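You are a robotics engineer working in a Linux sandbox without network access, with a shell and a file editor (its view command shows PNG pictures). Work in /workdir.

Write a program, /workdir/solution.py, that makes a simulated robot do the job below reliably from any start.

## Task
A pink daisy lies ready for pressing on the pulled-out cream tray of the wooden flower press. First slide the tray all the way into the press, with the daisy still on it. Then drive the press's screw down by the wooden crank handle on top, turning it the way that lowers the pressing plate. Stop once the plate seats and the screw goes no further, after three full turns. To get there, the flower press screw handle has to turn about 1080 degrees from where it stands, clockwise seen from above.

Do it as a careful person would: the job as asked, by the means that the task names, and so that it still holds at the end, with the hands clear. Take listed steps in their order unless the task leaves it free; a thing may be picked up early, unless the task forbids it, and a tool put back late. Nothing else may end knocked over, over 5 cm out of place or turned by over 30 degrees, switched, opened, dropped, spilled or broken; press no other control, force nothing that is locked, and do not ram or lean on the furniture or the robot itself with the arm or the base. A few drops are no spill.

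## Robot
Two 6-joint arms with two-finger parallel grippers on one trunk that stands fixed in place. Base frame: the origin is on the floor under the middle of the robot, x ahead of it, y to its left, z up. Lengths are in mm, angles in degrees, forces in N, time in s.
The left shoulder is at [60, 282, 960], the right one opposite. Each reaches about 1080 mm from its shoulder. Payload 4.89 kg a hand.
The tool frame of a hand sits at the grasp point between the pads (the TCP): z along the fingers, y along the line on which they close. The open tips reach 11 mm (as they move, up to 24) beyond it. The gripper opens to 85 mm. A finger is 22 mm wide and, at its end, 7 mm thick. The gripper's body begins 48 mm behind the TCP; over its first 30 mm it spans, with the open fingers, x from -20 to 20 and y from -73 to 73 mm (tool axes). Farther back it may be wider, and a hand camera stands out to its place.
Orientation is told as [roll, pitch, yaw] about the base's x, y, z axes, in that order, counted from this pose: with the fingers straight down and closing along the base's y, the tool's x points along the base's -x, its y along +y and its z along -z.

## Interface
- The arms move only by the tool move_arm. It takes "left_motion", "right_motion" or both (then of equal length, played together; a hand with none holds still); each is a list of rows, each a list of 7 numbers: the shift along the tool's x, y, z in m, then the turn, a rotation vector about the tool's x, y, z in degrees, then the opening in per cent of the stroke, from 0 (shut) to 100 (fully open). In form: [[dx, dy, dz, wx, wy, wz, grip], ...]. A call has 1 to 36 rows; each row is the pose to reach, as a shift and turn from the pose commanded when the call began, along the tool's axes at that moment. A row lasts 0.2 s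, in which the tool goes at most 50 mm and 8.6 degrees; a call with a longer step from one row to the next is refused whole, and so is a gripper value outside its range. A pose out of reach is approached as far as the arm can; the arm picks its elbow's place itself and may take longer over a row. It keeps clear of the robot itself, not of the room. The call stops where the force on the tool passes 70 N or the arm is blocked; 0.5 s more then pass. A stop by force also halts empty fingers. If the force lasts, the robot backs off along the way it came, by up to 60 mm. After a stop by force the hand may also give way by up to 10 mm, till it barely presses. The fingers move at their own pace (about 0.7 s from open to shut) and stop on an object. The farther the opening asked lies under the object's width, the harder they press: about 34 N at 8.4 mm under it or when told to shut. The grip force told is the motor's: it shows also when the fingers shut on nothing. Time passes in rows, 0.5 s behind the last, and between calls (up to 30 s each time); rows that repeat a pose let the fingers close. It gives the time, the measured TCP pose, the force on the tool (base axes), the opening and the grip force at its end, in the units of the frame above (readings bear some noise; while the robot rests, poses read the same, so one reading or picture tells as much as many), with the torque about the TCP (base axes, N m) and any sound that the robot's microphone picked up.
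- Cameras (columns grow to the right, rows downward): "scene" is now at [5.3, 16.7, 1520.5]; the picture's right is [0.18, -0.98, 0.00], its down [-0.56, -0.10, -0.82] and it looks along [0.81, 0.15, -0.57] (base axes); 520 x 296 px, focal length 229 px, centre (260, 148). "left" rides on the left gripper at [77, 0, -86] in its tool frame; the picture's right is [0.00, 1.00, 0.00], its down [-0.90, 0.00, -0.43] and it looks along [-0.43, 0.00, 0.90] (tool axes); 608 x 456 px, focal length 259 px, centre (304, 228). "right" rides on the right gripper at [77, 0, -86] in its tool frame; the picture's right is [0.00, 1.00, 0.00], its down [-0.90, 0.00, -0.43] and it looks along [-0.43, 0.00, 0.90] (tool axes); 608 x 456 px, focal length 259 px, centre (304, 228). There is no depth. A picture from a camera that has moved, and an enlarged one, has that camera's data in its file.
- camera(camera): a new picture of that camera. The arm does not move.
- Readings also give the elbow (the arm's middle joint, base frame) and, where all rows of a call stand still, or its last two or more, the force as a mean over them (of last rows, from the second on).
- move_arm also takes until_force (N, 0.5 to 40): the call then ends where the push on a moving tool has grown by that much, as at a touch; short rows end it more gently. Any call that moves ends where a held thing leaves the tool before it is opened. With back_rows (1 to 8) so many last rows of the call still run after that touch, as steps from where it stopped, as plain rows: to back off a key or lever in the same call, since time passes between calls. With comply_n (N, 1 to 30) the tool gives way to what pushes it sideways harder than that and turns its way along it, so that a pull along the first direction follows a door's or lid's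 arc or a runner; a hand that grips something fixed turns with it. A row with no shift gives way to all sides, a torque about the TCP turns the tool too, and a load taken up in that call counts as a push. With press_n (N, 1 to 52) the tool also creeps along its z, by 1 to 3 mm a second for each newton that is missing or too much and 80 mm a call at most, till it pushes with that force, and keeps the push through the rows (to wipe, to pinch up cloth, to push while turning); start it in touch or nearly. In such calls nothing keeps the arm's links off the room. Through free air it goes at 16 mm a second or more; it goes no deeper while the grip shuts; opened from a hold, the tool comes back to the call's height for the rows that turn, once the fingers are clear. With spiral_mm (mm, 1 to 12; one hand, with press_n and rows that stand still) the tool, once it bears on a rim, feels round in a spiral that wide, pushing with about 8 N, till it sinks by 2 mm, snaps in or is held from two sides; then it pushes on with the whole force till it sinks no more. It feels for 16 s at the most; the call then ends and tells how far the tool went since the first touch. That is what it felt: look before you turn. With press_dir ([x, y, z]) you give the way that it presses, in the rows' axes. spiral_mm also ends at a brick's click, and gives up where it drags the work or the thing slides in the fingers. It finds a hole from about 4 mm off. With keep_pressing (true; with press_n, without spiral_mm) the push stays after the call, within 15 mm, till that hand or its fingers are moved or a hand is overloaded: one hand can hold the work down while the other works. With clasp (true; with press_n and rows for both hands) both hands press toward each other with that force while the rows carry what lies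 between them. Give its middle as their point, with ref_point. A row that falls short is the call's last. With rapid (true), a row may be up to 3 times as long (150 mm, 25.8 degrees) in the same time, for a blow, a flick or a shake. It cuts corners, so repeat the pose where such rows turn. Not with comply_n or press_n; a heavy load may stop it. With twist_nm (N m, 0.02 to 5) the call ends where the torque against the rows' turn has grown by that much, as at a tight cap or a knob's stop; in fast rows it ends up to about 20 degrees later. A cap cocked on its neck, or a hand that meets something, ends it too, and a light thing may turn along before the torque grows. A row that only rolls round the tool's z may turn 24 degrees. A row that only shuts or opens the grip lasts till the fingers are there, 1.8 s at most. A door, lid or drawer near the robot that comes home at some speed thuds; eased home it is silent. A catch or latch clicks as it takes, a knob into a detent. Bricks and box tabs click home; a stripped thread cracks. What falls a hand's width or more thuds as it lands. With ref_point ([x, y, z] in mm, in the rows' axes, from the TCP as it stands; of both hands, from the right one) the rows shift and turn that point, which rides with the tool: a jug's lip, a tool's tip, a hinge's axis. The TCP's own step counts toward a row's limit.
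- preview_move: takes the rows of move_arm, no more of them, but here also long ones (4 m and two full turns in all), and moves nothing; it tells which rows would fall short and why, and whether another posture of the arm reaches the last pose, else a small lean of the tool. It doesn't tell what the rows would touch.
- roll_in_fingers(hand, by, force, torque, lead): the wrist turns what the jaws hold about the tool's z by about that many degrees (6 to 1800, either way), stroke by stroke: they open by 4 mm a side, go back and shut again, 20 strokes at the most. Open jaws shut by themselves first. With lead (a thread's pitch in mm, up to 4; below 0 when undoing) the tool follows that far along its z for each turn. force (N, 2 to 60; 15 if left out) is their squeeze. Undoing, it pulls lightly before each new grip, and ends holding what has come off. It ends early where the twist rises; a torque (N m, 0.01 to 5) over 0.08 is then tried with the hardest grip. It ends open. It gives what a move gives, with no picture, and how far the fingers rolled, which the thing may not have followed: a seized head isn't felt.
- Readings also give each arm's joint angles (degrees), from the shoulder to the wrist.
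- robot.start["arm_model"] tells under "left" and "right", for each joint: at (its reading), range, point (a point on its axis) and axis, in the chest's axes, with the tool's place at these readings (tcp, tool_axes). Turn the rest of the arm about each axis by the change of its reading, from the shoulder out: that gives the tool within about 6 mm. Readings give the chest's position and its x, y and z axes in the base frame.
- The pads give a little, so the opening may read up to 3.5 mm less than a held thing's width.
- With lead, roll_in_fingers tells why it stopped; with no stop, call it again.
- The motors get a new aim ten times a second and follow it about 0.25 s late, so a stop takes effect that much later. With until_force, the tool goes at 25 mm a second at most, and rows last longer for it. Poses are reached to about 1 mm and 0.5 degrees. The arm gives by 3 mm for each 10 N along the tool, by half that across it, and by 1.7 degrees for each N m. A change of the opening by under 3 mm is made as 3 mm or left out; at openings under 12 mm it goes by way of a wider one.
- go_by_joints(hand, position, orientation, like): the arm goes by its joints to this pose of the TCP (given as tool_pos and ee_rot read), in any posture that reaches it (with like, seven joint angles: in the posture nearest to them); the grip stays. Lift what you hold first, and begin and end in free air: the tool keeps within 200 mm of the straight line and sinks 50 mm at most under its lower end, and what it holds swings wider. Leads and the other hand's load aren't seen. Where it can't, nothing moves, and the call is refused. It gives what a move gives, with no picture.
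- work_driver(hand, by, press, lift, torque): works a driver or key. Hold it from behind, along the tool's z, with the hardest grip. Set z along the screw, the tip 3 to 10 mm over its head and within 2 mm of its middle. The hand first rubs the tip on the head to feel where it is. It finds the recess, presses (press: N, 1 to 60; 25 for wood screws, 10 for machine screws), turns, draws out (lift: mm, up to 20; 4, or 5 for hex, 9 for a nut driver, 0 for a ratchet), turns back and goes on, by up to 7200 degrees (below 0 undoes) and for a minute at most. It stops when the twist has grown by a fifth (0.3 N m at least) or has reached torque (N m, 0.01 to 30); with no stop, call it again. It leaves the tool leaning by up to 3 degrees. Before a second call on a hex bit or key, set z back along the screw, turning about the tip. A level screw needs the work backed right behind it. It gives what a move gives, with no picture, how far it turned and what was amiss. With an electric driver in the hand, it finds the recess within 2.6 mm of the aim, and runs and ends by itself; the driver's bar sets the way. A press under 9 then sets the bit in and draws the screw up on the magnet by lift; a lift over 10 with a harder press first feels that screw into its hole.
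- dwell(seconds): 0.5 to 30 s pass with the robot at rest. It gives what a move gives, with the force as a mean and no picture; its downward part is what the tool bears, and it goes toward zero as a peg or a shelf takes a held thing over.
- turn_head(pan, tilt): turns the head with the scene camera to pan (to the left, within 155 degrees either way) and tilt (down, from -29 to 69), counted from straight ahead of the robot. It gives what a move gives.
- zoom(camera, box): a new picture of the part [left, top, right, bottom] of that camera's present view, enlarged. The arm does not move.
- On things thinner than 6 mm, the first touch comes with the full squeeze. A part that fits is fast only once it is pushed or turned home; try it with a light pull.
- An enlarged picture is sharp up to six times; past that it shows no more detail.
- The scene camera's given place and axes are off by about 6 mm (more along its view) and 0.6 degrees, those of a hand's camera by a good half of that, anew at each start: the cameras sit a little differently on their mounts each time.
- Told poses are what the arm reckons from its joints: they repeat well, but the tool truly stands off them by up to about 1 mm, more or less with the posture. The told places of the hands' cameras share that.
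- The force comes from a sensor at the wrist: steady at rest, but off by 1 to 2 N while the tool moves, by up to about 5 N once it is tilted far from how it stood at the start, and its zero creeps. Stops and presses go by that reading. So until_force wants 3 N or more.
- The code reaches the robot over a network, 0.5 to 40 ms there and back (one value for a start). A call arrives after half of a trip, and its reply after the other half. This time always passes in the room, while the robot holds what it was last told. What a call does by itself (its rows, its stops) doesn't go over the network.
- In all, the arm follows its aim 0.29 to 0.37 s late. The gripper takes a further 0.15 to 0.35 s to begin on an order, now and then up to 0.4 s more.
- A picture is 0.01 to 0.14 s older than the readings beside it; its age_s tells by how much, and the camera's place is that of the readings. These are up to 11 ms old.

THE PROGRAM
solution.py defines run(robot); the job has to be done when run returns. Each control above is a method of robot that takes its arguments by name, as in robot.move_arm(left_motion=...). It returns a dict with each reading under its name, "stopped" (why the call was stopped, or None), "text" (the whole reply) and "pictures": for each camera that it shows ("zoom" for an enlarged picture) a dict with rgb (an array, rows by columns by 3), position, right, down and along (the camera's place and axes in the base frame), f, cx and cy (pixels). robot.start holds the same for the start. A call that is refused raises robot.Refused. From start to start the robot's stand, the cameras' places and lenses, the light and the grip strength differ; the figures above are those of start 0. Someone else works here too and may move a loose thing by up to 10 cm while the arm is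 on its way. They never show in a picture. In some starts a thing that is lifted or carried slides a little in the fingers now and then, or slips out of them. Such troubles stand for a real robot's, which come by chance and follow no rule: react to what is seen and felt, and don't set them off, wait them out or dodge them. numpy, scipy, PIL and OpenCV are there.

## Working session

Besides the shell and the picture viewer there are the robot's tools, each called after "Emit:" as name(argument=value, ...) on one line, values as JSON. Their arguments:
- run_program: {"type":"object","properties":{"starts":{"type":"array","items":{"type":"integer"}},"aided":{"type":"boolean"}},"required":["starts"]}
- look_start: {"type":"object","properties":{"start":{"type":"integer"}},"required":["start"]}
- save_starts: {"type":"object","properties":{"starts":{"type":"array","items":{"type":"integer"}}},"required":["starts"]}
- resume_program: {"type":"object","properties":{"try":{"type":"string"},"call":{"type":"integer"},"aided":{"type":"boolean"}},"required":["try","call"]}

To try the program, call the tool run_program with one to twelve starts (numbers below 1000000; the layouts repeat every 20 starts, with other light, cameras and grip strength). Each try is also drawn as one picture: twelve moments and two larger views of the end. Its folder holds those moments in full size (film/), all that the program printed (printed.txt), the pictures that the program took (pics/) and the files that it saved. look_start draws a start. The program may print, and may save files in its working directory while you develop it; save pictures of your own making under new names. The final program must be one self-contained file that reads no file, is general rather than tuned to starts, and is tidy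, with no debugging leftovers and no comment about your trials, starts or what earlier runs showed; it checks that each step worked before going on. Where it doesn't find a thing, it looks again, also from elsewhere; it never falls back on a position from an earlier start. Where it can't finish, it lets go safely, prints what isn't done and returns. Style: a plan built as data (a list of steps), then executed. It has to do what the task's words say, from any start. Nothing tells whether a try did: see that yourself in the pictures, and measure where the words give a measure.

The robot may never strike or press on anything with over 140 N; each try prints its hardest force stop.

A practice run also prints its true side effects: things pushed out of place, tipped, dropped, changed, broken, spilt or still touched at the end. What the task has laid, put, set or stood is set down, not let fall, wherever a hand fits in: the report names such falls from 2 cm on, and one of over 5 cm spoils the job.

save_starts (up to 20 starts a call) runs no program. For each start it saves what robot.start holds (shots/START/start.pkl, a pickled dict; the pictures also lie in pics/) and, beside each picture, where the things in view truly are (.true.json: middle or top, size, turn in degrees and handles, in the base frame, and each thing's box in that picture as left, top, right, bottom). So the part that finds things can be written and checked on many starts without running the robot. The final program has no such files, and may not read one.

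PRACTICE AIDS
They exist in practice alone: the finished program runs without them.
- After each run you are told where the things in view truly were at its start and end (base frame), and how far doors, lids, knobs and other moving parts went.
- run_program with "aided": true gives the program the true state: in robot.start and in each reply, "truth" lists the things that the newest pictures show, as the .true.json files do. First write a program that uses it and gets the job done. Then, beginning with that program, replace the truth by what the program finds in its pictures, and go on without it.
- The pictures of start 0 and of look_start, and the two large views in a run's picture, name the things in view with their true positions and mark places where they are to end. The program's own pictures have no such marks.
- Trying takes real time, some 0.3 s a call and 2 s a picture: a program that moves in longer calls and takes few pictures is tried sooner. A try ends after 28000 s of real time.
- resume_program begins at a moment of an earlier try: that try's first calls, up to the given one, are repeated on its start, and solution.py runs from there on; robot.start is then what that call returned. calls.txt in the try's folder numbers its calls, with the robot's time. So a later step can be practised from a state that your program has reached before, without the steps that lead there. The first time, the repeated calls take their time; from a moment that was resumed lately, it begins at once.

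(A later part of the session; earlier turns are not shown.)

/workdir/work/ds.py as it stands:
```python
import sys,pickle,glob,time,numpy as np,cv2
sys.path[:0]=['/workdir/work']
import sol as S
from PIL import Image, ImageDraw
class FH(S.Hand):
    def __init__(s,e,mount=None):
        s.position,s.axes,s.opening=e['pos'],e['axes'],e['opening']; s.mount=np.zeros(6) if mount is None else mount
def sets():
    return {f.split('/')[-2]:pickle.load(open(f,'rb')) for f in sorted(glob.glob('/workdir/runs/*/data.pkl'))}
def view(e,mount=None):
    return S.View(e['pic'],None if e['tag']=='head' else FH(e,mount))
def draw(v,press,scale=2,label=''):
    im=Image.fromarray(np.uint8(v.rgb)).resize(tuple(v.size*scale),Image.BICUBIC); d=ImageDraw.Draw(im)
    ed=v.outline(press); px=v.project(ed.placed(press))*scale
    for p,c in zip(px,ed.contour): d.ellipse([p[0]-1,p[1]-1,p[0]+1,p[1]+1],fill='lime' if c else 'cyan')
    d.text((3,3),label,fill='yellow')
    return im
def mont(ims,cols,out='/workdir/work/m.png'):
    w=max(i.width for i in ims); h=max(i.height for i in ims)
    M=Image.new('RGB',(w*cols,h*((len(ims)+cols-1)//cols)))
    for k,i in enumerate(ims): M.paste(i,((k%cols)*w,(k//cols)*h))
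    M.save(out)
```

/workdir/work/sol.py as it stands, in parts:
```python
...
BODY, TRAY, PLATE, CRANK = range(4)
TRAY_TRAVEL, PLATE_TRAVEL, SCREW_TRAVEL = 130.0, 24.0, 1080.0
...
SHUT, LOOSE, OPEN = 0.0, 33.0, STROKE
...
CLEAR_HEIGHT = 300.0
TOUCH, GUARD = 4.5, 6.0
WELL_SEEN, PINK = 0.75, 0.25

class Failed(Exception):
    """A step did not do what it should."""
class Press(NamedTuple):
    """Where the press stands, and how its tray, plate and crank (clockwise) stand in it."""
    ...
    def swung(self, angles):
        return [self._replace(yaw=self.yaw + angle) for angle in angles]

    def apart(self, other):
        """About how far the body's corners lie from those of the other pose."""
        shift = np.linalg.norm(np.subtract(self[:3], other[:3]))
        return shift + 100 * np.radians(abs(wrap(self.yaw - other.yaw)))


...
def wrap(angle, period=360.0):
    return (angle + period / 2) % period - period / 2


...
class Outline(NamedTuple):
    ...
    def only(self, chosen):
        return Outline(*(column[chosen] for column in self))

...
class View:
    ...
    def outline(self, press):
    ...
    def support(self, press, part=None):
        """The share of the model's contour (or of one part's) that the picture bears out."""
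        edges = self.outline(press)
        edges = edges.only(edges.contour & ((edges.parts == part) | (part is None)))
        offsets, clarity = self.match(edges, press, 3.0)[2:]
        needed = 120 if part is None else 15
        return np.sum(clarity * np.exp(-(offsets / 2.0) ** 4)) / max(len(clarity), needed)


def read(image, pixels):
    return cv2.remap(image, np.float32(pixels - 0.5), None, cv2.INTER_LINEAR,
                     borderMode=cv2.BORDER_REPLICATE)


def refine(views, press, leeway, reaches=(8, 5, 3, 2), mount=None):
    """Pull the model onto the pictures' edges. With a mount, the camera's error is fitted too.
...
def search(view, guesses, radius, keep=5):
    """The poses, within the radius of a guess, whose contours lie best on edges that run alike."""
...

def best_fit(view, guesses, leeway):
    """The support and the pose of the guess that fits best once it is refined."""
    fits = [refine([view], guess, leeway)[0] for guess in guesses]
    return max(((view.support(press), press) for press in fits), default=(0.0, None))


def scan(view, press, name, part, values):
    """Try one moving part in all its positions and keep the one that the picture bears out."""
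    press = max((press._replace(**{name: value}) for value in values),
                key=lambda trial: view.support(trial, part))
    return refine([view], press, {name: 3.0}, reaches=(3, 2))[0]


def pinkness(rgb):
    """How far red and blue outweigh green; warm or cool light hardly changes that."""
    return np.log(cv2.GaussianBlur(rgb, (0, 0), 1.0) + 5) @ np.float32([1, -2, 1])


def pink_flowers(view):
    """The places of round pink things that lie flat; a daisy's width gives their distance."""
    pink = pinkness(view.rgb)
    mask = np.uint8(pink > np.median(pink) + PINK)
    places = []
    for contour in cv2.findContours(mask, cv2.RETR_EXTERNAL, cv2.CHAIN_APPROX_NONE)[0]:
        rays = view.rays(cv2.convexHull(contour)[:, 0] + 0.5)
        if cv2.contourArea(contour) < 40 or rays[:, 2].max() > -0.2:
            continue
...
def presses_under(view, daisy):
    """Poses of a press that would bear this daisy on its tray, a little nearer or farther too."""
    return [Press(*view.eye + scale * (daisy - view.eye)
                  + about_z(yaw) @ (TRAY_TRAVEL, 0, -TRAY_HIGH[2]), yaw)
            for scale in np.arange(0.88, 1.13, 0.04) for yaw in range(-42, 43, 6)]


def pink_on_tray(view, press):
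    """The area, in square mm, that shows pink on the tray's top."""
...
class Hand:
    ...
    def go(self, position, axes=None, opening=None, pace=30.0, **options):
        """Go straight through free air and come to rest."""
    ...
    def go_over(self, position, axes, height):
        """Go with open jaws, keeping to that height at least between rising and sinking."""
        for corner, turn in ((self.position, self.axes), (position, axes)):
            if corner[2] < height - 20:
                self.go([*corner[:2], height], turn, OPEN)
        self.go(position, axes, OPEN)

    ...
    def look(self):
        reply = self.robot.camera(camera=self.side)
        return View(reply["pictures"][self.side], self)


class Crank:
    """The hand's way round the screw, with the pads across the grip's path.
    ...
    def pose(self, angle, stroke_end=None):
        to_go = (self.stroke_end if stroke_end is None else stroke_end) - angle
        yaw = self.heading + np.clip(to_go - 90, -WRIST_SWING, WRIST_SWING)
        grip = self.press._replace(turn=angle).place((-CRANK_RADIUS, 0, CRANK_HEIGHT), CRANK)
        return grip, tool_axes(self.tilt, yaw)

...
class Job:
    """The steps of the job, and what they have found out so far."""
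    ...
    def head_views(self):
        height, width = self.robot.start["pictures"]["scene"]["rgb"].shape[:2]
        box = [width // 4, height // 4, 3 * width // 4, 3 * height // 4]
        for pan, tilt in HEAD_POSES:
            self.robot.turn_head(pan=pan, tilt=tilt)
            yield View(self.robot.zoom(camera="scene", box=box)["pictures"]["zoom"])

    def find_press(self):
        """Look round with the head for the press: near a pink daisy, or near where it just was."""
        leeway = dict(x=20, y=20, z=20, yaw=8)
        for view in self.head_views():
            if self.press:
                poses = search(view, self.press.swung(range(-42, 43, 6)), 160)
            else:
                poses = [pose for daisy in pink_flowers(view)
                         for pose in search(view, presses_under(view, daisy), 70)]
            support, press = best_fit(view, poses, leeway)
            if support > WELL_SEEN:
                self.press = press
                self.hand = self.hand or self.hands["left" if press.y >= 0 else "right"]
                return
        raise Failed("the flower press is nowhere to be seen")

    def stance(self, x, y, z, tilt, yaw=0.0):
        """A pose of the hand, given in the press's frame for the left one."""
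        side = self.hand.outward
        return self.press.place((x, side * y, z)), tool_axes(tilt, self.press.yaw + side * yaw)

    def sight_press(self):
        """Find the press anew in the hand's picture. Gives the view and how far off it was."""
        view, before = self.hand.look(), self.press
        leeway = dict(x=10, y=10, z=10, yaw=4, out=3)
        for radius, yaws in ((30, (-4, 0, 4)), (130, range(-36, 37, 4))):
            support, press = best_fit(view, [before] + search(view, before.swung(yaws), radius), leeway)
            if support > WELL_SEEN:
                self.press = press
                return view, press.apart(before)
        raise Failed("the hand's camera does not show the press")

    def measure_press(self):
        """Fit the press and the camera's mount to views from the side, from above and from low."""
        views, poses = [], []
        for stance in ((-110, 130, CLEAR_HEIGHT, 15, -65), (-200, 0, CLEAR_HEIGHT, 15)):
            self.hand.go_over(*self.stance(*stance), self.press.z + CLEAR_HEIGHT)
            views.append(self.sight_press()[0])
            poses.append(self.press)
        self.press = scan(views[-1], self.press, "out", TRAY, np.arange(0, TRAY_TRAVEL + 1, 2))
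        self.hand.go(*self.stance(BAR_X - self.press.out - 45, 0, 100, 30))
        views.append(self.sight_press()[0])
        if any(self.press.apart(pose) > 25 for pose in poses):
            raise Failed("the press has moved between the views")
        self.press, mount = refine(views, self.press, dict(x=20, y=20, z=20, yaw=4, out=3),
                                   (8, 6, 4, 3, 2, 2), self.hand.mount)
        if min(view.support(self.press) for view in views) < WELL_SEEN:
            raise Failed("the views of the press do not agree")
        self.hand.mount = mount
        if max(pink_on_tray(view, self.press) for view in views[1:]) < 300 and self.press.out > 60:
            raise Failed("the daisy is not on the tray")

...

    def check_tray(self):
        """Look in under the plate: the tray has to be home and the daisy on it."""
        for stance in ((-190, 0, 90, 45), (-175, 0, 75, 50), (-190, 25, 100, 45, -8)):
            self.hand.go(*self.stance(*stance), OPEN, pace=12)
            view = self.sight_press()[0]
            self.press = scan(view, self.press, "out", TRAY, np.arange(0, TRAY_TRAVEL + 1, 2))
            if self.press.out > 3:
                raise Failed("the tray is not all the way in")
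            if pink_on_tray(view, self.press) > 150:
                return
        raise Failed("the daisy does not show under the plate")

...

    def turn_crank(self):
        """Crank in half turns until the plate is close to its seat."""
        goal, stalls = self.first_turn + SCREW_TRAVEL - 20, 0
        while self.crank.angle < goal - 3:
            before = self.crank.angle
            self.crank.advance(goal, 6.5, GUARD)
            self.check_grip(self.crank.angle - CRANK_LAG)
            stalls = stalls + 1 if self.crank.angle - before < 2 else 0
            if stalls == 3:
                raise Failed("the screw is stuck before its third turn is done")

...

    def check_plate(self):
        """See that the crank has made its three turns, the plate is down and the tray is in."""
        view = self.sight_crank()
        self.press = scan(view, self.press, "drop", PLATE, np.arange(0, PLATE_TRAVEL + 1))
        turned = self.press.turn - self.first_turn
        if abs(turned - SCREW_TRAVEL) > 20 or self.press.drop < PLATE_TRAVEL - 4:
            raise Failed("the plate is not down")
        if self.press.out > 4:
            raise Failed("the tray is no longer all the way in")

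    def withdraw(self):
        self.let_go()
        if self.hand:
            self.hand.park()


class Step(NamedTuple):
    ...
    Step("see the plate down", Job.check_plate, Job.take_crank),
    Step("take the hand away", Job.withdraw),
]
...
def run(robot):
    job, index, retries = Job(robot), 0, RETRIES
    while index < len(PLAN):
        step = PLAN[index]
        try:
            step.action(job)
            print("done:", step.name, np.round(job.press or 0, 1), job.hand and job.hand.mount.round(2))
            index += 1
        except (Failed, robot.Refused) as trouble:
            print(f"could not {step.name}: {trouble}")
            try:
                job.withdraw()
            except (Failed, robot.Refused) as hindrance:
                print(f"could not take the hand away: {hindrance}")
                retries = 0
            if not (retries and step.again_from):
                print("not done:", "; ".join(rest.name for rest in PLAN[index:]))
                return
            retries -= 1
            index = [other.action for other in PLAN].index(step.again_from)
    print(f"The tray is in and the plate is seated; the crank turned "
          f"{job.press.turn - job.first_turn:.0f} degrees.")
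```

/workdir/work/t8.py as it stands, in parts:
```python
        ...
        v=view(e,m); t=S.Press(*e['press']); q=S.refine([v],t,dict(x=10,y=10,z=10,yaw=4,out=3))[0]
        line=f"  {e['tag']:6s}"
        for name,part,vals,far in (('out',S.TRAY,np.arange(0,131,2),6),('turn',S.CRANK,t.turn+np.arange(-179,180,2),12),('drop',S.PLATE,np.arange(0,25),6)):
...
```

```bash
cd /workdir/work && python3 - <<'EOF'
s=open('sol.py').read()

# support: crank judged on its own
s=s.replace('''        """The share of the model's contour (or of one part's) that the picture bears out."""
        edges = self.outline(press)
        edges = edges.only(edges.contour & ((edges.parts == part) | (part is None)))
''','''        """The share of one part's contour, or of all but the crank's, that the picture bears out."""
        edges = self.outline(press)
        edges = edges.only(edges.contour & (edges.parts != CRANK if part is None else edges.parts == part))
''')
a=s.index('def best_fit(view'); b=s.index('def pinkness(rgb)')
s=s[:a]+'''def scan(view, press, name, part, values):
    """Try one moving part in all its positions and keep the one that the picture bears out."""
    press = max((press._replace(**{name: value}) for value in values),
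                key=lambda trial: view.support(trial, part))
    return refine([view], press, {name: 3.0}, reaches=(3, 2))[0]


def best_fit(view, guesses):
    """The pose that the picture bears out best, or None if it bears out none of the guesses."""
    fits = []
    for guess in guesses:
        press = refine([view], guess, LEEWAY)[0]
        if view.support(press, BODY) > 0.55 and view.support(press, TRAY) < WELL_SEEN:
            press = refine([view], scan(view, press, "out", TRAY, TRAY_POSITIONS), LEEWAY)[0]
        fits.append((view.support(press), press))
    support, press = max(fits, default=(0.0, None))
    return press if support > WELL_SEEN else None


'''+s[b:]
s=s.replace("WELL_SEEN, PINK = 0.75, 0.25","""
# Seeing.
LEEWAY = dict(x=15, y=15, z=15, yaw=6, out=3, drop=1)
TRAY_POSITIONS = np.arange(0, TRAY_TRAVEL + 1, 2)
WELL_SEEN, PINK, DAISY_AREA = 0.75, 0.25, 400""")

a=s.index('    def find_press(self):'); b=s.index('    def stance(self')
s=s[:a]+'''    def find_press(self):
        """Look round with the head for the press: near where it just was, or under a pink daisy."""
        for view in self.head_views():
            guesses = search(view, self.press.swung(range(-42, 43, 6)), 160) if self.press else []
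            for daisy in pink_flowers(view):
                guesses += search(view, presses_under(view, daisy), 70)
            press = best_fit(view, guesses)
            if press:
                self.press = press
                self.hand = self.hand or self.hands["left" if press.y > -40 else "right"]
                return
        raise Failed("the flower press is nowhere to be seen")

'''+s[b:]
a=s.index('    def sight_press(self):'); b=s.index('    def measure_press(self):')
s=s[:a]+'''    def sight_press(self):
        """Find the press anew in the hand's picture. Gives the view and how far off it was."""
        view, before = self.hand.look(), self.press
        for radius, yaws in ((30, (-4, 0, 4)), (130, range(-36, 37, 4))):
            press = best_fit(view, [before] + search(view, before.swung(yaws), radius))
            if press:
                self.press = press
                return view, press.apart(before)
        raise Failed("the hand's camera does not show the press")

'''+s[b:]
s=s.replace('scan(views[-1], self.press, "out", TRAY, np.arange(0, TRAY_TRAVEL + 1, 2))','scan(views[-1], self.press, "out", TRAY, TRAY_POSITIONS)')
s=s.replace('''refine(views, self.press, dict(x=20, y=20, z=20, yaw=4, out=3),
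                                   (8, 6, 4, 3, 2, 2), self.hand.mount)''','''refine(views, self.press, LEEWAY, (8, 6, 4, 3, 2, 2), self.hand.mount)''')
s=s.replace("for view in views[1:]) < 300 and","for view in views) < DAISY_AREA and")

a=s.index('    def check_tray(self):'); b=s.index('    def turn_crank(self):')
s=s[:a]+'''    def check_daisy(self):
        """Look in under the plate: the daisy has to have gone in on the tray."""
        for stance in ((-190, 0, 90, 45), (-175, 0, 75, 50), (-190, 25, 100, 45, -8)):
            self.hand.go(*self.stance(*stance), OPEN, pace=12)
            view = self.sight_press()[0]
            if pink_on_tray(view, self.press) > DAISY_AREA:
                return
        raise Failed("the daisy does not show under the plate")

    def survey(self):
        """Look at the press from above: the tray has to be home, and the crank has to show."""
        self.hand.go_over(*self.stance(-140, 0, CLEAR_HEIGHT, 20), self.press.z + CLEAR_HEIGHT)
        view = self.sight_press()[0]
        self.press = scan(view, self.press, "out", TRAY, TRAY_POSITIONS)
        if self.press.out > 3:
            raise Failed("the tray is not all the way in")
        seen = scan(view, self.press, "turn", CRANK, self.press.turn + np.arange(-90, 270, 1.5))
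        if view.support(seen, CRANK) < 0.6:
            raise Failed("the crank does not show")
        self.press = scan(view, seen, "drop", PLATE, np.arange(0, PLATE_TRAVEL + 1))
        if self.first_turn is None:
            self.first_turn = self.press.turn

    def take_crank(self):
        """Lower the jaws round the wooden grip and close them until they hold it loosely."""
        self.crank = Crank(self.hand, self.press)
        grip, axes = self.crank.pose(self.press.turn)
        self.hand.go_over(grip - 70 * axes[:, 2], axes, self.press.z + CLEAR_HEIGHT - 20)
        if self.sight_press()[1] > 6:
            raise Failed("the press has moved under the hand")
        self.hand.go(grip, axes, pace=5, until_force=GUARD)
        self.hand.go(grip, axes, LOOSE)
        self.check_grip(self.crank.angle)

    def check_grip(self, turn):
        """See that the press stands where it stood and that the grip is between the pads."""
        drop = PLATE_TRAVEL * (turn - self.first_turn) / SCREW_TRAVEL
        view = self.hand.look()
        seen = refine([view], self.press._replace(turn=turn, drop=drop), dict(x=3, y=3, z=2, yaw=2))[0]
        if view.support(seen) < 0.6 or seen.apart(self.crank.press) > 8:
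            raise Failed("the press does not stand where it stood")
        seen = scan(view, seen, "turn", CRANK, turn + np.arange(-8, 8.1, 0.5))
        if view.support(seen, CRANK) < 0.45:
            raise Failed("the grip is not between the pads")
        self.press = self.press._replace(turn=seen.turn, drop=drop)

'''+s[b:]
a=s.index('    def check_plate(self):'); b=s.index('    def withdraw(self):')
s=s[:a]+'''    def check_plate(self):
        """See that the crank has made its three turns, the plate is down and the tray is in."""
        self.survey()
        turned = self.press.turn - self.first_turn
        if abs(turned - SCREW_TRAVEL) > 20 or self.press.drop < PLATE_TRAVEL - 5:
            raise Failed("the plate is not down")

'''+s[b:]
open('sol.py','w').write(s)
EOF
cat > t9.py <<'EOF'
from ds import *
np.set_printoptions(suppress=True,linewidth=200)
rng=np.random.default_rng(0)
for n,d in sets().items():
    tr=S.Press(*d[1]['press']); vs=[view(e) for e in d[1:4]]
    p,m=S.refine(vs,tr,S.LEEWAY,(8,6,4,3,2,2),np.zeros(6))
    err=np.subtract(p,tr); err[4:]=0
    print(n,err.round(1))
    for e in d[1:]:
        if e['tag'] not in('held','stroke'): continue
        v=view(e,m); t=S.Press(*e['press']); line=f"  {e['tag']:6s}"
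        for off in (0,-3,3,25,-25,-60,-150):
            g=S.Press(*np.add(t,err))._replace(turn=t.turn+off)
            seen=S.refine([v],g,dict(x=3,y=3,z=2,yaw=2))[0]
            if off==0: line+=f" body {v.support(seen):.2f} ap {seen.apart(g):.1f}"
            seen=S.scan(v,seen,'turn',S.CRANK,g.turn+np.arange(-8,8.1,.5))
            line+=f" | {off}: {v.support(seen,S.CRANK):.2f} {seen.turn-t.turn:5.1f}"
        print(line)
EOF
time python3 t9.py
```

```text
Traceback (most recent call last):
  File "/workdir/work/t9.py", line 1, in <module>
    from ds import *
  File "/workdir/work/ds.py", line 3, in <module>
    import sol as S
  File "/workdir/work/sol.py", line 684, in <module>
    Step("see the tray home with the daisy", Job.check_tray, Job.find_press),
                                             ^^^^^^^^^^^^^^
AttributeError: type object 'Job' has no attribute 'check_tray'. Did you mean: 'check_grip'?

real	0m0.449s
user	0m0.537s
sys	0m0.053s
```

```bash
cd /workdir/work && python3 - <<'EOF'
s=open('sol.py').read()
a=s.index('    Step("see the tray home with the daisy"'); b=s.index('    Step("take the hand away"')
s=s[:a]+'''    Step("see the daisy in the press", Job.check_daisy, Job.find_press),
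    Step("see the tray home and find the crank", Job.survey, Job.find_press),
    Step("take the crank's grip", Job.take_crank, Job.survey),
    Step("turn the crank", Job.turn_crank, Job.survey),
    Step("seat the plate", Job.seat_plate, Job.survey),
    Step("let go of the crank", Job.let_go),
    Step("see the plate down", Job.check_plate, Job.survey),
'''+s[b:]
s=s.replace('''        """Look in under the plate: the daisy has to have gone in on the tray."""
''','''        """Look in under the plate while it is up: the daisy has to have gone in on the tray."""
        if self.crank:
            return
''')
open('sol.py','w').write(s)
EOF
wc -l sol.py; time python3 t9.py
```

```text
719 sol.py
007_start2 [-1.6  0.6 -1.7 -0.1  0.   0.   0. ]
  held   body 0.93 ap 0.6 | 0: 0.99  -0.1 | -3: 0.99  -0.2 | 3: 0.99  -0.2 | 25: 0.51  19.5 | -25: 0.52 -19.7 | -60: 0.39 -55.1 | -150: 0.37 -151.8
  stroke body 0.91 ap 0.5 | 0: 0.96   0.2 | -3: 0.96   0.2 | 3: 0.96   0.5 | 25: 0.54  25.7 | -25: 0.62 -18.2 | -60: 0.27 -58.7 | -150: 0.58 -142.3
  stroke body 0.90 ap 0.9 | 0: 1.00  -0.2 | -3: 0.94  -0.6 | 3: 0.95  -0.5 | 25: 0.48  24.2 | -25: 0.53 -27.5 | -60: 0.16 -51.8 | -150: 0.08 -144.4
  stroke body 0.84 ap 0.9 | 0: 0.98  -0.2 | -3: 0.97  -0.7 | 3: 0.95  -0.5 | 25: 0.53  24.2 | -25: 0.48 -28.6 | -60: 0.13 -52.0 | -150: 0.08 -156.1
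  stroke body 0.94 ap 0.4 | 0: 0.74  -0.4 | -3: 0.74  -0.5 | 3: 0.74  -0.4 | 25: 0.66  18.7 | -25: 0.25 -17.7 | -60: 0.30 -52.0 | -150: 0.27 -146.1
007_start3 [ 0.4  0.3 -0.9  0.1  0.   0.   0. ]
  held   body 0.95 ap 0.7 | 0: 0.98   0.1 | -3: 0.98   0.1 | 3: 0.98   0.1 | 25: 0.50  19.8 | -25: 0.44 -19.6 | -60: 0.49 -56.2 | -150: 0.37 -148.5
  stroke body 0.90 ap 0.4 | 0: 0.98   0.3 | -3: 0.98   0.5 | 3: 0.98   0.5 | 25: 0.49  25.8 | -25: 0.66 -18.4 | -60: 0.35 -53.4 | -150: 0.58 -147.6
  stroke body 0.92 ap 0.8 | 0: 0.98  -0.2 | -3: 0.94  -0.8 | 3: 0.96  -0.7 | 25: 0.51  23.2 | -25: 0.58 -20.3 | -60: 0.16 -51.9 | -150: 0.10 -147.4
  stroke body 0.84 ap 0.6 | 0: 0.98  -0.3 | -3: 0.89  -1.0 | 3: 0.89  -0.8 | 25: 0.52  22.8 | -25: 0.60 -21.0 | -60: 0.17 -51.9 | -150: 0.09 -157.0
  stroke body 0.96 ap 0.5 | 0: 0.73   0.0 | -3: 0.72   0.1 | 3: 0.73   0.1 | 25: 0.66  19.3 | -25: 0.24 -17.2 | -60: 0.22 -56.2 | -150: 0.22 -157.8
007_start4 [ 0.4  1.  -0.3 -0.1  0.   0.   0. ]
  held   body 0.95 ap 0.8 | 0: 0.99   0.1 | -3: 0.99   0.2 | 3: 0.99   0.2 | 25: 0.55  20.0 | -25: 0.49 -19.3 | -60: 0.41 -52.5 | -150: 0.38 -153.5
  stroke body 0.93 ap 0.9 | 0: 0.95   0.5 | -3: 0.95   0.6 | 3: 0.95   0.6 | 25: 0.54  27.6 | -25: 0.59 -19.7 | -60: 0.27 -54.3 | -150: 0.60 -141.7
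  stroke body 0.87 ap 1.5 | 0: 0.95  -0.3 | -3: 0.91  -0.8 | 3: 0.94  -0.8 | 25: 0.54  24.3 | -25: 0.61 -33.1 | -60: 0.36 -52.7 | -150: 0.15 -158.8
  stroke body 0.85 ap 1.5 | 0: 0.95  -0.3 | -3: 0.88  -0.8 | 3: 0.92  -0.8 | 25: 0.52  24.3 | -25: 0.62 -33.4 | -60: 0.36 -53.0 | -150: 0.12 -147.3
  stroke body 0.96 ap 0.8 | 0: 0.77   0.0 | -3: 0.82   0.1 | 3: 0.77   0.0 | 25: 0.67  19.3 | -25: 0.35 -16.9 | -60: 0.19 -51.6 | -150: 0.41 -158.2
007_start5 [ 0.3  0.  -2.8  0.1  0.   0.   0. ]
  held   body 0.96 ap 1.1 | 0: 0.98  -0.0 | -3: 0.97  -0.1 | 3: 0.97  -0.0 | 25: 0.52  19.5 | -25: 0.44 -19.7 | -60: 0.28 -58.2 | -150: 0.37 -147.3
  stroke body 0.92 ap 1.7 | 0: 0.98   0.0 | -3: 0.97  -0.7 | 3: 0.98   0.1 | 25: 0.48  24.7 | -25: 0.50 -18.4 | -60: 0.22 -59.4 | -150: 0.44 -141.8
  stroke body 0.84 ap 0.5 | 0: 0.97  -0.2 | -3: 0.94  -0.7 | 3: 0.96  -0.4 | 25: 0.51  23.0 | -25: 0.40 -18.1 | -60: 0.11 -51.8 | -150: 0.10 -153.7
  stroke body 0.83 ap 1.0 | 0: 0.96  -0.4 | -3: 0.85  -0.7 | 3: 0.88  -0.7 | 25: 0.50  23.0 | -25: 0.54 -17.3 | -60: 0.11 -51.9 | -150: 0.08 -157.0
  stroke body 0.95 ap 1.0 | 0: 0.73  -0.2 | -3: 0.74  -0.3 | 3: 0.74  -0.3 | 25: 0.76  18.8 | -25: 0.16 -17.0 | -60: 0.25 -55.2 | -150: 0.18 -155.9
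007_start6 [-0.3 -0.2  1.6 -0.2  0.   0.   0. ]
  held   body 0.92 ap 0.8 | 0: 0.95  -0.1 | -3: 0.95  -0.2 | 3: 0.95  -0.1 | 25: 0.51  19.1 | -25: 0.46 -20.0 | -60: 0.21 -67.0 | -150: 0.41 -143.2
  stroke body 0.93 ap 0.8 | 0: 0.99  -0.7 | -3: 0.97  -0.9 | 3: 0.97  -0.9 | 25: 0.51  23.2 | -25: 0.59 -31.6 | -60: 0.29 -54.9 | -150: 0.27 -153.6
  stroke body 0.90 ap 0.8 | 0: 0.99  -0.0 | -3: 0.85  -0.4 | 3: 0.89  -0.3 | 25: 0.50  23.2 | -25: 0.63 -18.6 | -60: 0.18 -51.7 | -150: 0.11 -157.2
  stroke body 0.85 ap 1.2 | 0: 0.95  -0.1 | -3: 0.83  -0.3 | 3: 0.86  -0.2 | 25: 0.49  22.9 | -25: 0.64 -17.6 | -60: 0.18 -52.4 | -150: 0.10 -149.5
  stroke body 0.94 ap 0.7 | 0: 0.73  -0.2 | -3: 0.71  -0.3 | 3: 0.73  -0.2 | 25: 0.71  18.8 | -25: 0.27 -18.0 | -60: 0.05 -56.4 | -150: 0.38 -152.9
007_start7 [-1.3 -0.3 -1.3  0.   0.   0.   0. ]
  held   body 0.94 ap 0.8 | 0: 0.92  -0.0 | -3: 0.92  -0.1 | 3: 0.92  -0.1 | 25: 0.54  19.4 | -25: 0.46 -19.4 | -60: 0.35 -55.6 | -150: 0.38 -148.8
  stroke body 0.88 ap 0.7 | 0: 0.93   0.0 | -3: 0.94   0.1 | 3: 0.94   0.1 | 25: 0.50  24.8 | -25: 0.52 -29.8 | -60: 0.28 -52.0 | -150: 0.48 -143.9
  stroke body 0.80 ap 0.8 | 0: 0.76  -0.5 | -3: 0.78  -0.8 | 3: 0.75  -0.7 | 25: 0.45  22.9 | -25: 0.60 -18.7 | -60: 0.27 -51.6 | -150: 0.09 -154.7
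  stroke body 0.81 ap 0.9 | 0: 0.81  -0.6 | -3: 0.76  -0.9 | 3: 0.78  -0.8 | 25: 0.45  22.6 | -25: 0.59 -20.7 | -60: 0.22 -51.2 | -150: 0.07 -152.8
  stroke body 0.94 ap 0.4 | 0: 0.73  -0.3 | -3: 0.73  -0.4 | 3: 0.73  -0.5 | 25: 0.75  18.8 | -25: 0.18 -17.3 | -60: 0.30 -57.5 | -150: 0.28 -141.4
real	0m25.670s
user	0m25.662s
sys	0m0.169s
```

```bash
cd /workdir/work && python3 - <<'EOF'
s=open('sol.py').read()
a=s.index('    def survey(self):'); b=s.index('    def take_crank(self):')
s=s[:a]+'''    def survey(self):
        """See from above that the tray is home and how far the screw has been turned.

        The crank gives the angle, and the plate's height gives the number of whole turns.
        """
        self.hand.go_over(*self.stance(-140, 0, CLEAR_HEIGHT, 20), self.press.z + CLEAR_HEIGHT)
        view = self.sight_press()[0]
        self.press = scan(view, self.press, "out", TRAY, TRAY_POSITIONS)
        if self.press.out > 3:
            raise Failed("the tray is not all the way in")
        seen = scan(view, self.press, "turn", CRANK, np.arange(-180, 180, 1.5))
        if view.support(seen, CRANK) < 0.6:
            raise Failed("the crank does not show")
        if self.first_turn is None:
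            self.first_turn = seen.turn
        else:
            seen = scan(view, seen, "drop", PLATE, np.arange(0, PLATE_TRAVEL + 1))
        about = self.first_turn + SCREW_TRAVEL * seen.drop / PLATE_TRAVEL
        self.press = seen._replace(turn=about + wrap(seen.turn - about))

'''+s[b:]
a=s.index('    def check_plate(self):'); b=s.index('    def withdraw(self):')
s=s[:a]+'''    def check_plate(self):
        """See that the crank has made its three turns, the plate is down and the tray is in."""
        self.survey()
        if abs(self.press.turn - self.first_turn - SCREW_TRAVEL) > 20:
            raise Failed("the screw has not made its three turns")

'''+s[b:]
s=s.replace('''print("done:", step.name, np.round(job.press or 0, 1), job.hand and job.hand.mount.round(2))''','''print("done:", step.name, np.round(job.press or 0, 1).tolist())''')
open('sol.py','w').write(s)
EOF
cat > t10.py <<'EOF'
# locate from stale beliefs: moved, swung, wrong tray
from ds import *
np.set_printoptions(suppress=True,linewidth=200)
rng=np.random.default_rng(1)
for n,d in sets().items():
    for e in d:
        if e['tag'] not in ('head','side','top','low','under','above','hover','end'): continue
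        v=view(e); t=S.Press(*e['press']); res=[]
        for k in range(3):
            a=rng.uniform(0,6.3); r=rng.uniform(20,100)
            g=t._replace(x=t.x+r*np.cos(a),y=t.y+r*np.sin(a),yaw=rng.uniform(-25,25)*(k>0),out=t.out if k<2 else rng.uniform(0,130))
            t0=time.time(); p=None
            if e['tag']=='head': p=S.best_fit(v,S.search(v,g.swung(range(-42,43,6)),160))
            else:
                for radius,yaws in ((30,(-4,0,4)),(130,range(-36,37,4))):
                    p=S.best_fit(v,[g]+S.search(v,g.swung(yaws),radius))
                    if p: break
            res.append('NONE        ' if not p else f'{p.apart(t):5.1f}/{p.out-t.out:5.1f}'+('!!' if p.apart(t)>15 or abs(p.out-t.out)>5 else ''))
        print(n,f"{e['tag']:6s}",res,round(time.time()-t0,1))
EOF
time python3 t10.py
```

```text
007_start2 head   ['  8.7/ -0.4', '  9.1/ -0.1', '  8.4/ -0.7'] 1.7
007_start2 side   ['  7.2/  1.0', '  9.2/  1.5', '  7.3/  1.1'] 2.2
007_start2 top    ['  6.6/  0.1', '  6.4/ -0.0', '  5.9/ -0.6'] 1.5
007_start2 low    ['  4.3/ -4.3', '  5.0/ -1.2', '  5.1/ -1.2'] 1.8
007_start2 under  ['  5.8/  0.2', '  5.8/  0.1', '  6.0/  0.8'] 2.2
007_start2 above  ['  6.6/  0.2', '  6.6/  0.2', '  6.7/  0.3'] 1.9
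007_start2 hover  ['  6.7/  0.4', '  6.7/  0.4', '  6.8/  0.6'] 1.9
007_start2 end    ['  7.4/  0.5', '  7.4/  0.4', '  8.0/  1.3'] 2.1
007_start3 head   ['  7.1/ -0.2', '  7.2/ -0.1', '  6.4/ -0.7'] 1.6
007_start3 side   ['  4.9/  1.7', '  4.9/  1.7', '  5.1/  1.9'] 2.1
007_start3 top    ['  4.8/  0.6', '  4.8/  0.6', '  4.9/  0.7'] 2.1
007_start3 low    ['  4.5/ -1.1', '  6.0/  2.3', '  4.8/ -2.7'] 2.1
007_start3 under  ['  4.5/ -0.9', '  4.9/ -0.7', '  5.1/  1.3'] 3.4
007_start3 above  ['  4.9/  0.5', '  4.7/  0.5', '  4.9/  0.7'] 1.8
007_start3 hover  ['  4.7/  0.4', '  4.7/  0.4', '  4.6/  0.3'] 2.0
007_start3 end    ['  5.5/  0.4', '  5.9/  1.4', '  5.7/  1.2'] 2.2
007_start4 head   ['  7.4/ -1.1', '  7.4/ -1.1', '  7.6/ -1.5'] 0.9
007_start4 side   ['  9.4/  1.6', '  7.7/  1.2', '  7.7/  1.4'] 2.1
007_start4 top    ['  7.9/  0.6', '  8.0/  0.6', '  8.1/  0.9'] 2.4
007_start4 low    ['  7.1/ -0.5', '  7.1/ -0.5', '  7.4/ -0.2'] 1.9
007_start4 under  ['  8.3/ -0.4', '  8.3/ -0.5', '  8.2/ -1.2'] 2.7
007_start4 above  ['  7.4/  0.1', '  7.4/ -0.1', '  7.4/ -0.2'] 0.9
007_start4 hover  ['  7.8/  0.3', '  7.8/  0.3', '  7.8/  0.2'] 1.9
007_start4 end    ['  8.2/  0.4', '  8.1/  0.6', '  8.3/  0.9'] 1.5
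007_start5 head   ['  1.7/ -0.2', '  1.6/ -0.2', '  2.6/  0.3'] 1.9
007_start5 side   ['  6.0/  1.2', '  5.5/  0.6', '  5.6/  0.6'] 2.3
007_start5 top    ['  5.9/ -0.3', '  6.0/ -0.3', '  6.0/ -0.3'] 2.2
007_start5 low    ['  5.6/  3.4', '  5.6/ -0.0', '  5.9/ -3.7'] 1.8
007_start5 under  ['  5.7/ -0.4', '  6.4/ -0.0', 'NONE        '] 1.7
007_start5 above  ['  6.4/  0.2', '  6.7/  0.6', '  6.1/ -0.1'] 1.8
007_start5 hover  ['  6.1/ -0.3', '  6.1/  0.0', '  6.3/  0.7'] 1.2
007_start5 end    ['  7.2/  0.4', '  6.9/  0.0', '  7.5/  1.1'] 1.2
007_start6 head   [' 12.3/ -0.8', ' 12.3/ -0.8', ' 12.4/ -1.0'] 1.7
007_start6 side   ['  8.2/  0.8', '  8.0/  0.8', '  7.9/  0.9'] 2.5
007_start6 top    ['  7.6/  0.3', '  7.6/  0.3', '  7.6/  0.5'] 2.4
007_start6 low    ['  8.3/  0.0', '  8.2/  0.1', '  8.3/  0.6'] 1.7
007_start6 under  ['  7.6/ -0.2', '  7.6/ -0.2', '  7.6/  0.4'] 2.9
007_start6 above  ['  7.2/  0.5', '  7.3/  0.2', '  7.3/  0.6'] 2.3
007_start6 hover  ['  6.9/  0.3', '  6.9/  0.3', '  6.9/  0.3'] 1.8
007_start6 end    ['  7.2/  0.8', '  7.0/  0.5', '  7.1/  0.5'] 2.2
007_start7 head   ['  8.9/  0.1', '  9.0/  0.1', '  9.0/  0.3'] 1.9
007_start7 side   ['  5.3/  1.4', '  5.2/  1.4', '  5.4/  1.6'] 2.3
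007_start7 top    ['  3.8/ -0.1', '  3.7/ -0.6', '  3.9/  0.0'] 2.1
007_start7 low    ['  3.7/ -2.1', '  3.7/ -2.1', '  3.5/ -0.6'] 2.4
007_start7 under  ['  3.3/  0.6', '  3.5/  0.6', '  3.3/  1.3'] 2.5
007_start7 above  ['  4.0/  0.3', '  4.3/  0.5', '  3.7/ -0.0'] 2.4
007_start7 hover  ['  4.1/  0.2', '  4.0/  0.1', '  4.1/  0.2'] 1.9
007_start7 end    ['  4.2/  0.3', '  4.2/  0.5', '  3.9/  0.2'] 0.8
real	3m34.857s
user	3m27.644s
sys	0m5.640s
```

```bash
cd /workdir && cp work/sol.py solution.py && python3 -c "import ast;ast.parse(open('solution.py').read())" && echo ok
```

```text
ok
```

Emit:
run_program(starts=[109,110,111,112])

```text
start 109: the program ran to its end; ended at 153 s after 57 calls; force stops 0; side effects: none; picture: runs/008_start109/film.png
truly, at the start (base frame, mm): flower press blotter tray middle [594.0, 70.0, 929.0], slid to 130.0 (shut 0.0, open 130.0); flower press screw handle middle [701.0, 70.0, 1102.0], turned to 0.0 degrees (shut 0.0, open 1080.0); dehydrator heat dial middle [631.0, -365.0, 1178.0], turned to 0.0 degrees (shut 0.0, open 120.0); orange slice middle [579.0, -135.0, 907.0], turned 180.0 degrees
truly, at the end (base frame, mm): flower press blotter tray middle [724.0, 70.0, 929.0], slid to -0.0 (shut 0.0, open 130.0); flower press screw handle middle [701.0, 69.0, 1102.0], turned to 1078.9 degrees (shut 0.0, open 1080.0); dehydrator heat dial middle [631.0, -365.0, 1178.0], turned to 0.0 degrees (shut 0.0, open 120.0); dehydrator power switch middle [633.0, -575.0, 1176.0], turned to -22.0 degrees (shut -22.0, open 22.0); dehydrator door middle [634.0, -473.0, 1024.0], turned to 0.0 degrees (shut 0.0, open 105.0)
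truly, parts that move: flower press blotter tray slides from 0 (shut) to 130 (open) mm: 130 at the start, -0 to 130 on the way, -0 at the end; flower press screw handle turns from 0 (shut) to 1080 (open) degrees: 0 at the start, 0 to 1078.9 on the way, 1078.9 at the end; dehydrator heat dial turns from 0 (shut) to 120 (open) degrees: 0 at the start, 0 to 0 on the way, 0 at the end; dehydrator door turns from 0 (shut) to 105 (open) degrees: 0 at the start, 0 to 0 on the way, 0 at the end; flower press platen slides from 0 (shut) to 24 (open) mm: 0 at the start, 0 to 23.5 on the way, 23.5 at the end; glue gun power switch turns from -22 (shut) to 22 (open) degrees: -22 at the start, -22 to -22 on the way, -22 at the end; glue gun trigger slides from 0 (shut) to 12 (open) mm: -0 at the start, -0 to -0 on the way, -0 at the end; findings chest wood tags drawer slides from 0 (shut) to 90 (open) mm: 0 at the start, 0 to 0 on the way, 0 at the end
done: clear the view 0
done: find the press [757.8, 74.2, 892.6, 0.3, 130.2, -0.1, -0.0]
done: measure the press and see the daisy [742.9, 69.4, 897.7, 0.0, 129.9, -0.6, -0.0]
done: slide the tray in [742.9, 69.4, 897.7, 0.0, 0.0, -0.6, -0.0]
done: see the daisy in the press [743.7, 69.5, 897.4, -0.1, -0.6, -0.7, -0.0]
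done: see the tray home and find the crank [743.5, 69.3, 896.9, 0.1, -0.0, -0.6, -0.3]
done: take the crank's grip [743.8, 69.5, 896.7, 0.0, 0.4, 0.0, -0.2]
done: turn the crank [743.8, 69.5, 896.7, 0.0, 0.4, 23.4, 1052.4]
done: seat the plate [743.8, 69.5, 896.7, 0.0, 0.4, 24.0, 1080.0]
done: let go of the crank [743.8, 69.5, 896.7, 0.0, 0.4, 24.0, 1080.0]
done: see the plate down [744.2, 69.2, 896.1, 0.2, 0.6, 22.8, 1078.8]
done: take the hand away [744.2, 69.2, 896.1, 0.2, 0.6, 22.8, 1078.8]
The tray is in and the plate is seated; the crank turned 1079 degrees.

start 110: the program ran to its end; ended at 151 s after 57 calls; force stops 0; side effects: none; picture: runs/008_start110/film.png
truly, at the start (base frame, mm): flower press blotter tray middle [644.0, 20.0, 929.0], slid to 130.0 (shut 0.0, open 130.0); flower press screw handle middle [751.0, 20.0, 1102.0], turned to 0.0 degrees (shut 0.0, open 1080.0); dehydrator heat dial middle [681.0, -415.0, 1178.0], turned to 0.0 degrees (shut 0.0, open 120.0)
truly, at the end (base frame, mm): flower press blotter tray middle [774.0, 20.0, 929.0], slid to -0.0 (shut 0.0, open 130.0); flower press screw handle middle [751.0, 19.0, 1102.0], turned to 1079.5 degrees (shut 0.0, open 1080.0); dehydrator heat dial middle [681.0, -415.0, 1178.0], turned to 0.0 degrees (shut 0.0, open 120.0)
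truly, parts that move: flower press blotter tray slides from 0 (shut) to 130 (open) mm: 130 at the start, -0 to 130 on the way, -0 at the end; flower press screw handle turns from 0 (shut) to 1080 (open) degrees: 0 at the start, 0 to 1079.5 on the way, 1079.5 at the end; dehydrator heat dial turns from 0 (shut) to 120 (open) degrees: 0 at the start, 0 to 0 on the way, 0 at the end; flower press platen slides from 0 (shut) to 24 (open) mm: 0 at the start, 0 to 23.5 on the way, 23.5 at the end; glue gun power switch turns from -22 (shut) to 22 (open) degrees: -22 at the start, -22 to -22 on the way, -22 at the end; glue gun trigger slides from 0 (shut) to 12 (open) mm: -0 at the start, -0 to -0 on the way, -0 at the end; findings chest wood tags drawer slides from 0 (shut) to 90 (open) mm: 0 at the start, 0 to 0 on the way, 0 at the end; findings chest glass drops drawer slides from 0 (shut) to 90 (open) mm: 0 at the start, 0 to 0 on the way, 0 at the end
done: clear the view 0
done: find the press [796.3, 22.7, 899.8, -0.2, 129.7, -0.0, -0.0]
done: measure the press and see the daisy [795.4, 19.1, 900.0, 0.2, 130.7, -0.7, 0.0]
done: slide the tray in [795.4, 19.1, 900.0, 0.2, 0.0, -0.7, 0.0]
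done: see the daisy in the press [795.6, 18.9, 899.5, 0.4, -0.2, -1.0, 0.0]
done: see the tray home and find the crank [795.4, 18.8, 899.7, 0.3, 0.1, -0.9, 0.5]
done: take the crank's grip [795.2, 18.5, 899.9, 0.2, 0.3, 0.0, 0.6]
done: turn the crank [795.2, 18.5, 899.9, 0.2, 0.3, 23.4, 1052.5]
done: seat the plate [795.2, 18.5, 899.9, 0.2, 0.3, 24.0, 1080.9]
done: let go of the crank [795.2, 18.5, 899.9, 0.2, 0.3, 24.0, 1080.9]
done: see the plate down [795.7, 18.7, 899.2, 0.4, 0.7, 23.1, 1080.3]
done: take the hand away [795.7, 18.7, 899.2, 0.4, 0.7, 23.1, 1080.3]
The tray is in and the plate is seated; the crank turned 1080 degrees.

start 111: the program ran to its end; ended at 153 s after 57 calls; force stops 0; side effects: none; picture: runs/008_start111/film.png
truly, at the start (base frame, mm): flower press blotter tray middle [594.0, 20.0, 929.0], slid to 130.0 (shut 0.0, open 130.0); flower press screw handle middle [701.0, 20.0, 1102.0], turned to 0.0 degrees (shut 0.0, open 1080.0); dehydrator heat dial middle [631.0, -415.0, 1178.0], turned to 0.0 degrees (shut 0.0, open 120.0); glue gun trigger middle [614.0, 301.0, 919.0], slid to -0.0 (shut 0.0, open 12.0); glue gun power switch middle [654.0, 330.0, 946.0], turned to -22.0 degrees (shut -22.0, open 22.0); pink daisy middle [614.0, 20.0, 934.0], turned 180.0 degrees; glue gun middle [603.0, 311.0, 919.0], turned -90.0 degrees; orange slice middle [579.0, -185.0, 907.0], turned 180.0 degrees; silicone mat middle [634.0, 300.0, 901.0], turned -90.0 degrees
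truly, at the end (base frame, mm): flower press blotter tray middle [724.0, 20.0, 929.0], slid to -0.0 (shut 0.0, open 130.0); flower press screw handle middle [701.0, 19.0, 1102.0], turned to 1078.8 degrees (shut 0.0, open 1080.0); dehydrator heat dial middle [631.0, -415.0, 1178.0], turned to 0.0 degrees (shut 0.0, open 120.0); dehydrator power switch middle [633.0, -625.0, 1176.0], turned to -22.0 degrees (shut -22.0, open 22.0)
truly, parts that move: flower press blotter tray slides from 0 (shut) to 130 (open) mm: 130 at the start, -0 to 130 on the way, -0 at the end; flower press screw handle turns from 0 (shut) to 1080 (open) degrees: 0 at the start, 0 to 1078.8 on the way, 1078.8 at the end; dehydrator heat dial turns from 0 (shut) to 120 (open) degrees: 0 at the start, 0 to 0 on the way, 0 at the end; glue gun trigger slides from 0 (shut) to 12 (open) mm: -0 at the start, -0 to -0 on the way, -0 at the end; glue gun power switch turns from -22 (shut) to 22 (open) degrees: -22 at the start, -22 to -22 on the way, -22 at the end; flower press platen slides from 0 (shut) to 24 (open) mm: 0 at the start, 0 to 23.5 on the way, 23.5 at the end; findings chest wood tags drawer slides from 0 (shut) to 90 (open) mm: 0 at the start, 0 to 0 on the way, 0 at the end; findings chest glass drops drawer slides from 0 (shut) to 90 (open) mm: 0 at the start, 0 to 0 on the way, 0 at the end
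done: clear the view 0
done: find the press [759.0, 32.1, 897.8, 0.3, 131.0, 0.0, -0.0]
done: measure the press and see the daisy [743.1, 19.7, 898.8, -0.2, 130.2, -0.5, 0.0]
done: slide the tray in [743.1, 19.7, 898.8, -0.2, 0.0, -0.5, 0.0]
done: see the daisy in the press [743.5, 20.1, 899.0, -0.1, 0.8, -0.7, 0.0]
done: see the tray home and find the crank [743.7, 20.2, 897.9, -0.2, 0.2, -0.7, -0.0]
done: take the crank's grip [743.5, 20.5, 898.5, -0.2, 0.4, 0.0, -0.0]
done: turn the crank [743.5, 20.5, 898.5, -0.2, 0.4, 23.4, 1054.7]
done: seat the plate [743.5, 20.5, 898.5, -0.2, 0.4, 24.0, 1078.4]
done: let go of the crank [743.5, 20.5, 898.5, -0.2, 0.4, 24.0, 1078.4]
done: see the plate down [744.1, 20.0, 897.7, -0.2, 0.5, 22.5, 1078.7]
done: take the hand away [744.1, 20.0, 897.7, -0.2, 0.5, 22.5, 1078.7]
The tray is in and the plate is seated; the crank turned 1079 degrees.

start 112: the program ran to its end; ended at 157 s after 57 calls; force stops 0; side effects: none; picture: runs/008_start112/film.png
truly, at the start (base frame, mm): flower press blotter tray middle [544.0, 20.0, 929.0], slid to 130.0 (shut 0.0, open 130.0); flower press screw handle middle [651.0, 20.0, 1102.0], turned to 0.0 degrees (shut 0.0, open 1080.0); glue gun trigger middle [564.0, 301.0, 919.0], slid to -0.0 (shut 0.0, open 12.0); glue gun power switch middle [604.0, 330.0, 946.0], turned to -22.0 degrees (shut -22.0, open 22.0); dehydrator heat dial middle [581.0, -415.0, 1178.0], turned to 0.0 degrees (shut 0.0, open 120.0); glue gun middle [553.0, 311.0, 919.0], turned -90.0 degrees; silicone mat middle [584.0, 300.0, 901.0], turned -90.0 degrees; pink daisy middle [564.0, 20.0, 934.0], turned 180.0 degrees; orange slice middle [529.0, -185.0, 907.0], turned 180.0 degrees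; wax melter lever middle [640.0, 548.0, 1105.0], turned to -0.0 degrees (shut 0.0, open 35.0); flower press platen middle [694.0, 20.0, 967.0], slid to 0.0 (shut 0.0, open 24.0); white daisy middle [529.0, -275.0, 906.0], turned -164.0 degrees; orange slice middle [592.0, -185.0, 907.0], turned 180.0 degrees
truly, at the end (base frame, mm): flower press blotter tray middle [674.0, 20.0, 929.0], slid to -0.0 (shut 0.0, open 130.0); flower press screw handle middle [651.0, 19.0, 1102.0], turned to 1079.4 degrees (shut 0.0, open 1080.0); dehydrator heat dial middle [581.0, -415.0, 1178.0], turned to 0.0 degrees (shut 0.0, open 120.0); dehydrator power switch middle [583.0, -625.0, 1176.0], turned to -22.0 degrees (shut -22.0, open 22.0); wax melter lever middle [640.0, 548.0, 1105.0], turned to -0.0 degrees (shut 0.0, open 35.0); dehydrator door middle [584.0, -523.0, 1024.0], turned to 0.0 degrees (shut 0.0, open 105.0)
truly, parts that move: flower press blotter tray slides from 0 (shut) to 130 (open) mm: 130 at the start, -0 to 130 on the way, -0 at the end; flower press screw handle turns from 0 (shut) to 1080 (open) degrees: 0 at the start, 0 to 1079.5 on the way, 1079.4 at the end; glue gun trigger slides from 0 (shut) to 12 (open) mm: -0 at the start, -0 to -0 on the way, -0 at the end; glue gun power switch turns from -22 (shut) to 22 (open) degrees: -22 at the start, -22 to -22 on the way, -22 at the end; dehydrator heat dial turns from 0 (shut) to 120 (open) degrees: 0 at the start, 0 to 0 on the way, 0 at the end; wax melter lever turns from 0 (shut) to 35 (open) degrees: -0 at the start, -0 to -0 on the way, -0 at the end; flower press platen slides from 0 (shut) to 24 (open) mm: 0 at the start, 0 to 23.5 on the way, 23.5 at the end; dehydrator door turns from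 0 (shut) to 105 (open) degrees: 0 at the start, 0 to 0 on the way, 0 at the end
done: clear the view 0
done: find the press [706.2, 19.2, 887.5, -0.1, 130.6, -0.0, -0.0]
done: measure the press and see the daisy [695.0, 19.1, 902.7, -0.3, 130.6, -0.1, 0.0]
done: slide the tray in [695.0, 19.1, 902.7, -0.3, 0.0, -0.1, 0.0]
done: see the daisy in the press [693.0, 19.9, 902.6, -0.3, -0.4, -0.5, 0.0]
done: see the tray home and find the crank [694.6, 19.7, 902.4, -0.2, 0.1, -0.5, 0.2]
done: take the crank's grip [694.5, 19.9, 902.6, -0.2, 0.5, -0.0, 0.3]
done: turn the crank [694.5, 19.9, 902.6, -0.2, 0.5, 23.4, 1053.8]
done: seat the plate [694.5, 19.9, 902.6, -0.2, 0.5, 24.0, 1079.4]
done: let go of the crank [694.5, 19.9, 902.6, -0.2, 0.5, 24.0, 1079.4]
done: see the plate down [694.9, 19.8, 902.1, -0.2, 0.9, 22.9, 1079.6]
done: take the hand away [694.9, 19.8, 902.1, -0.2, 0.9, 22.9, 1079.6]
The tray is in and the plate is seated; the crank turned 1079 degrees.
```

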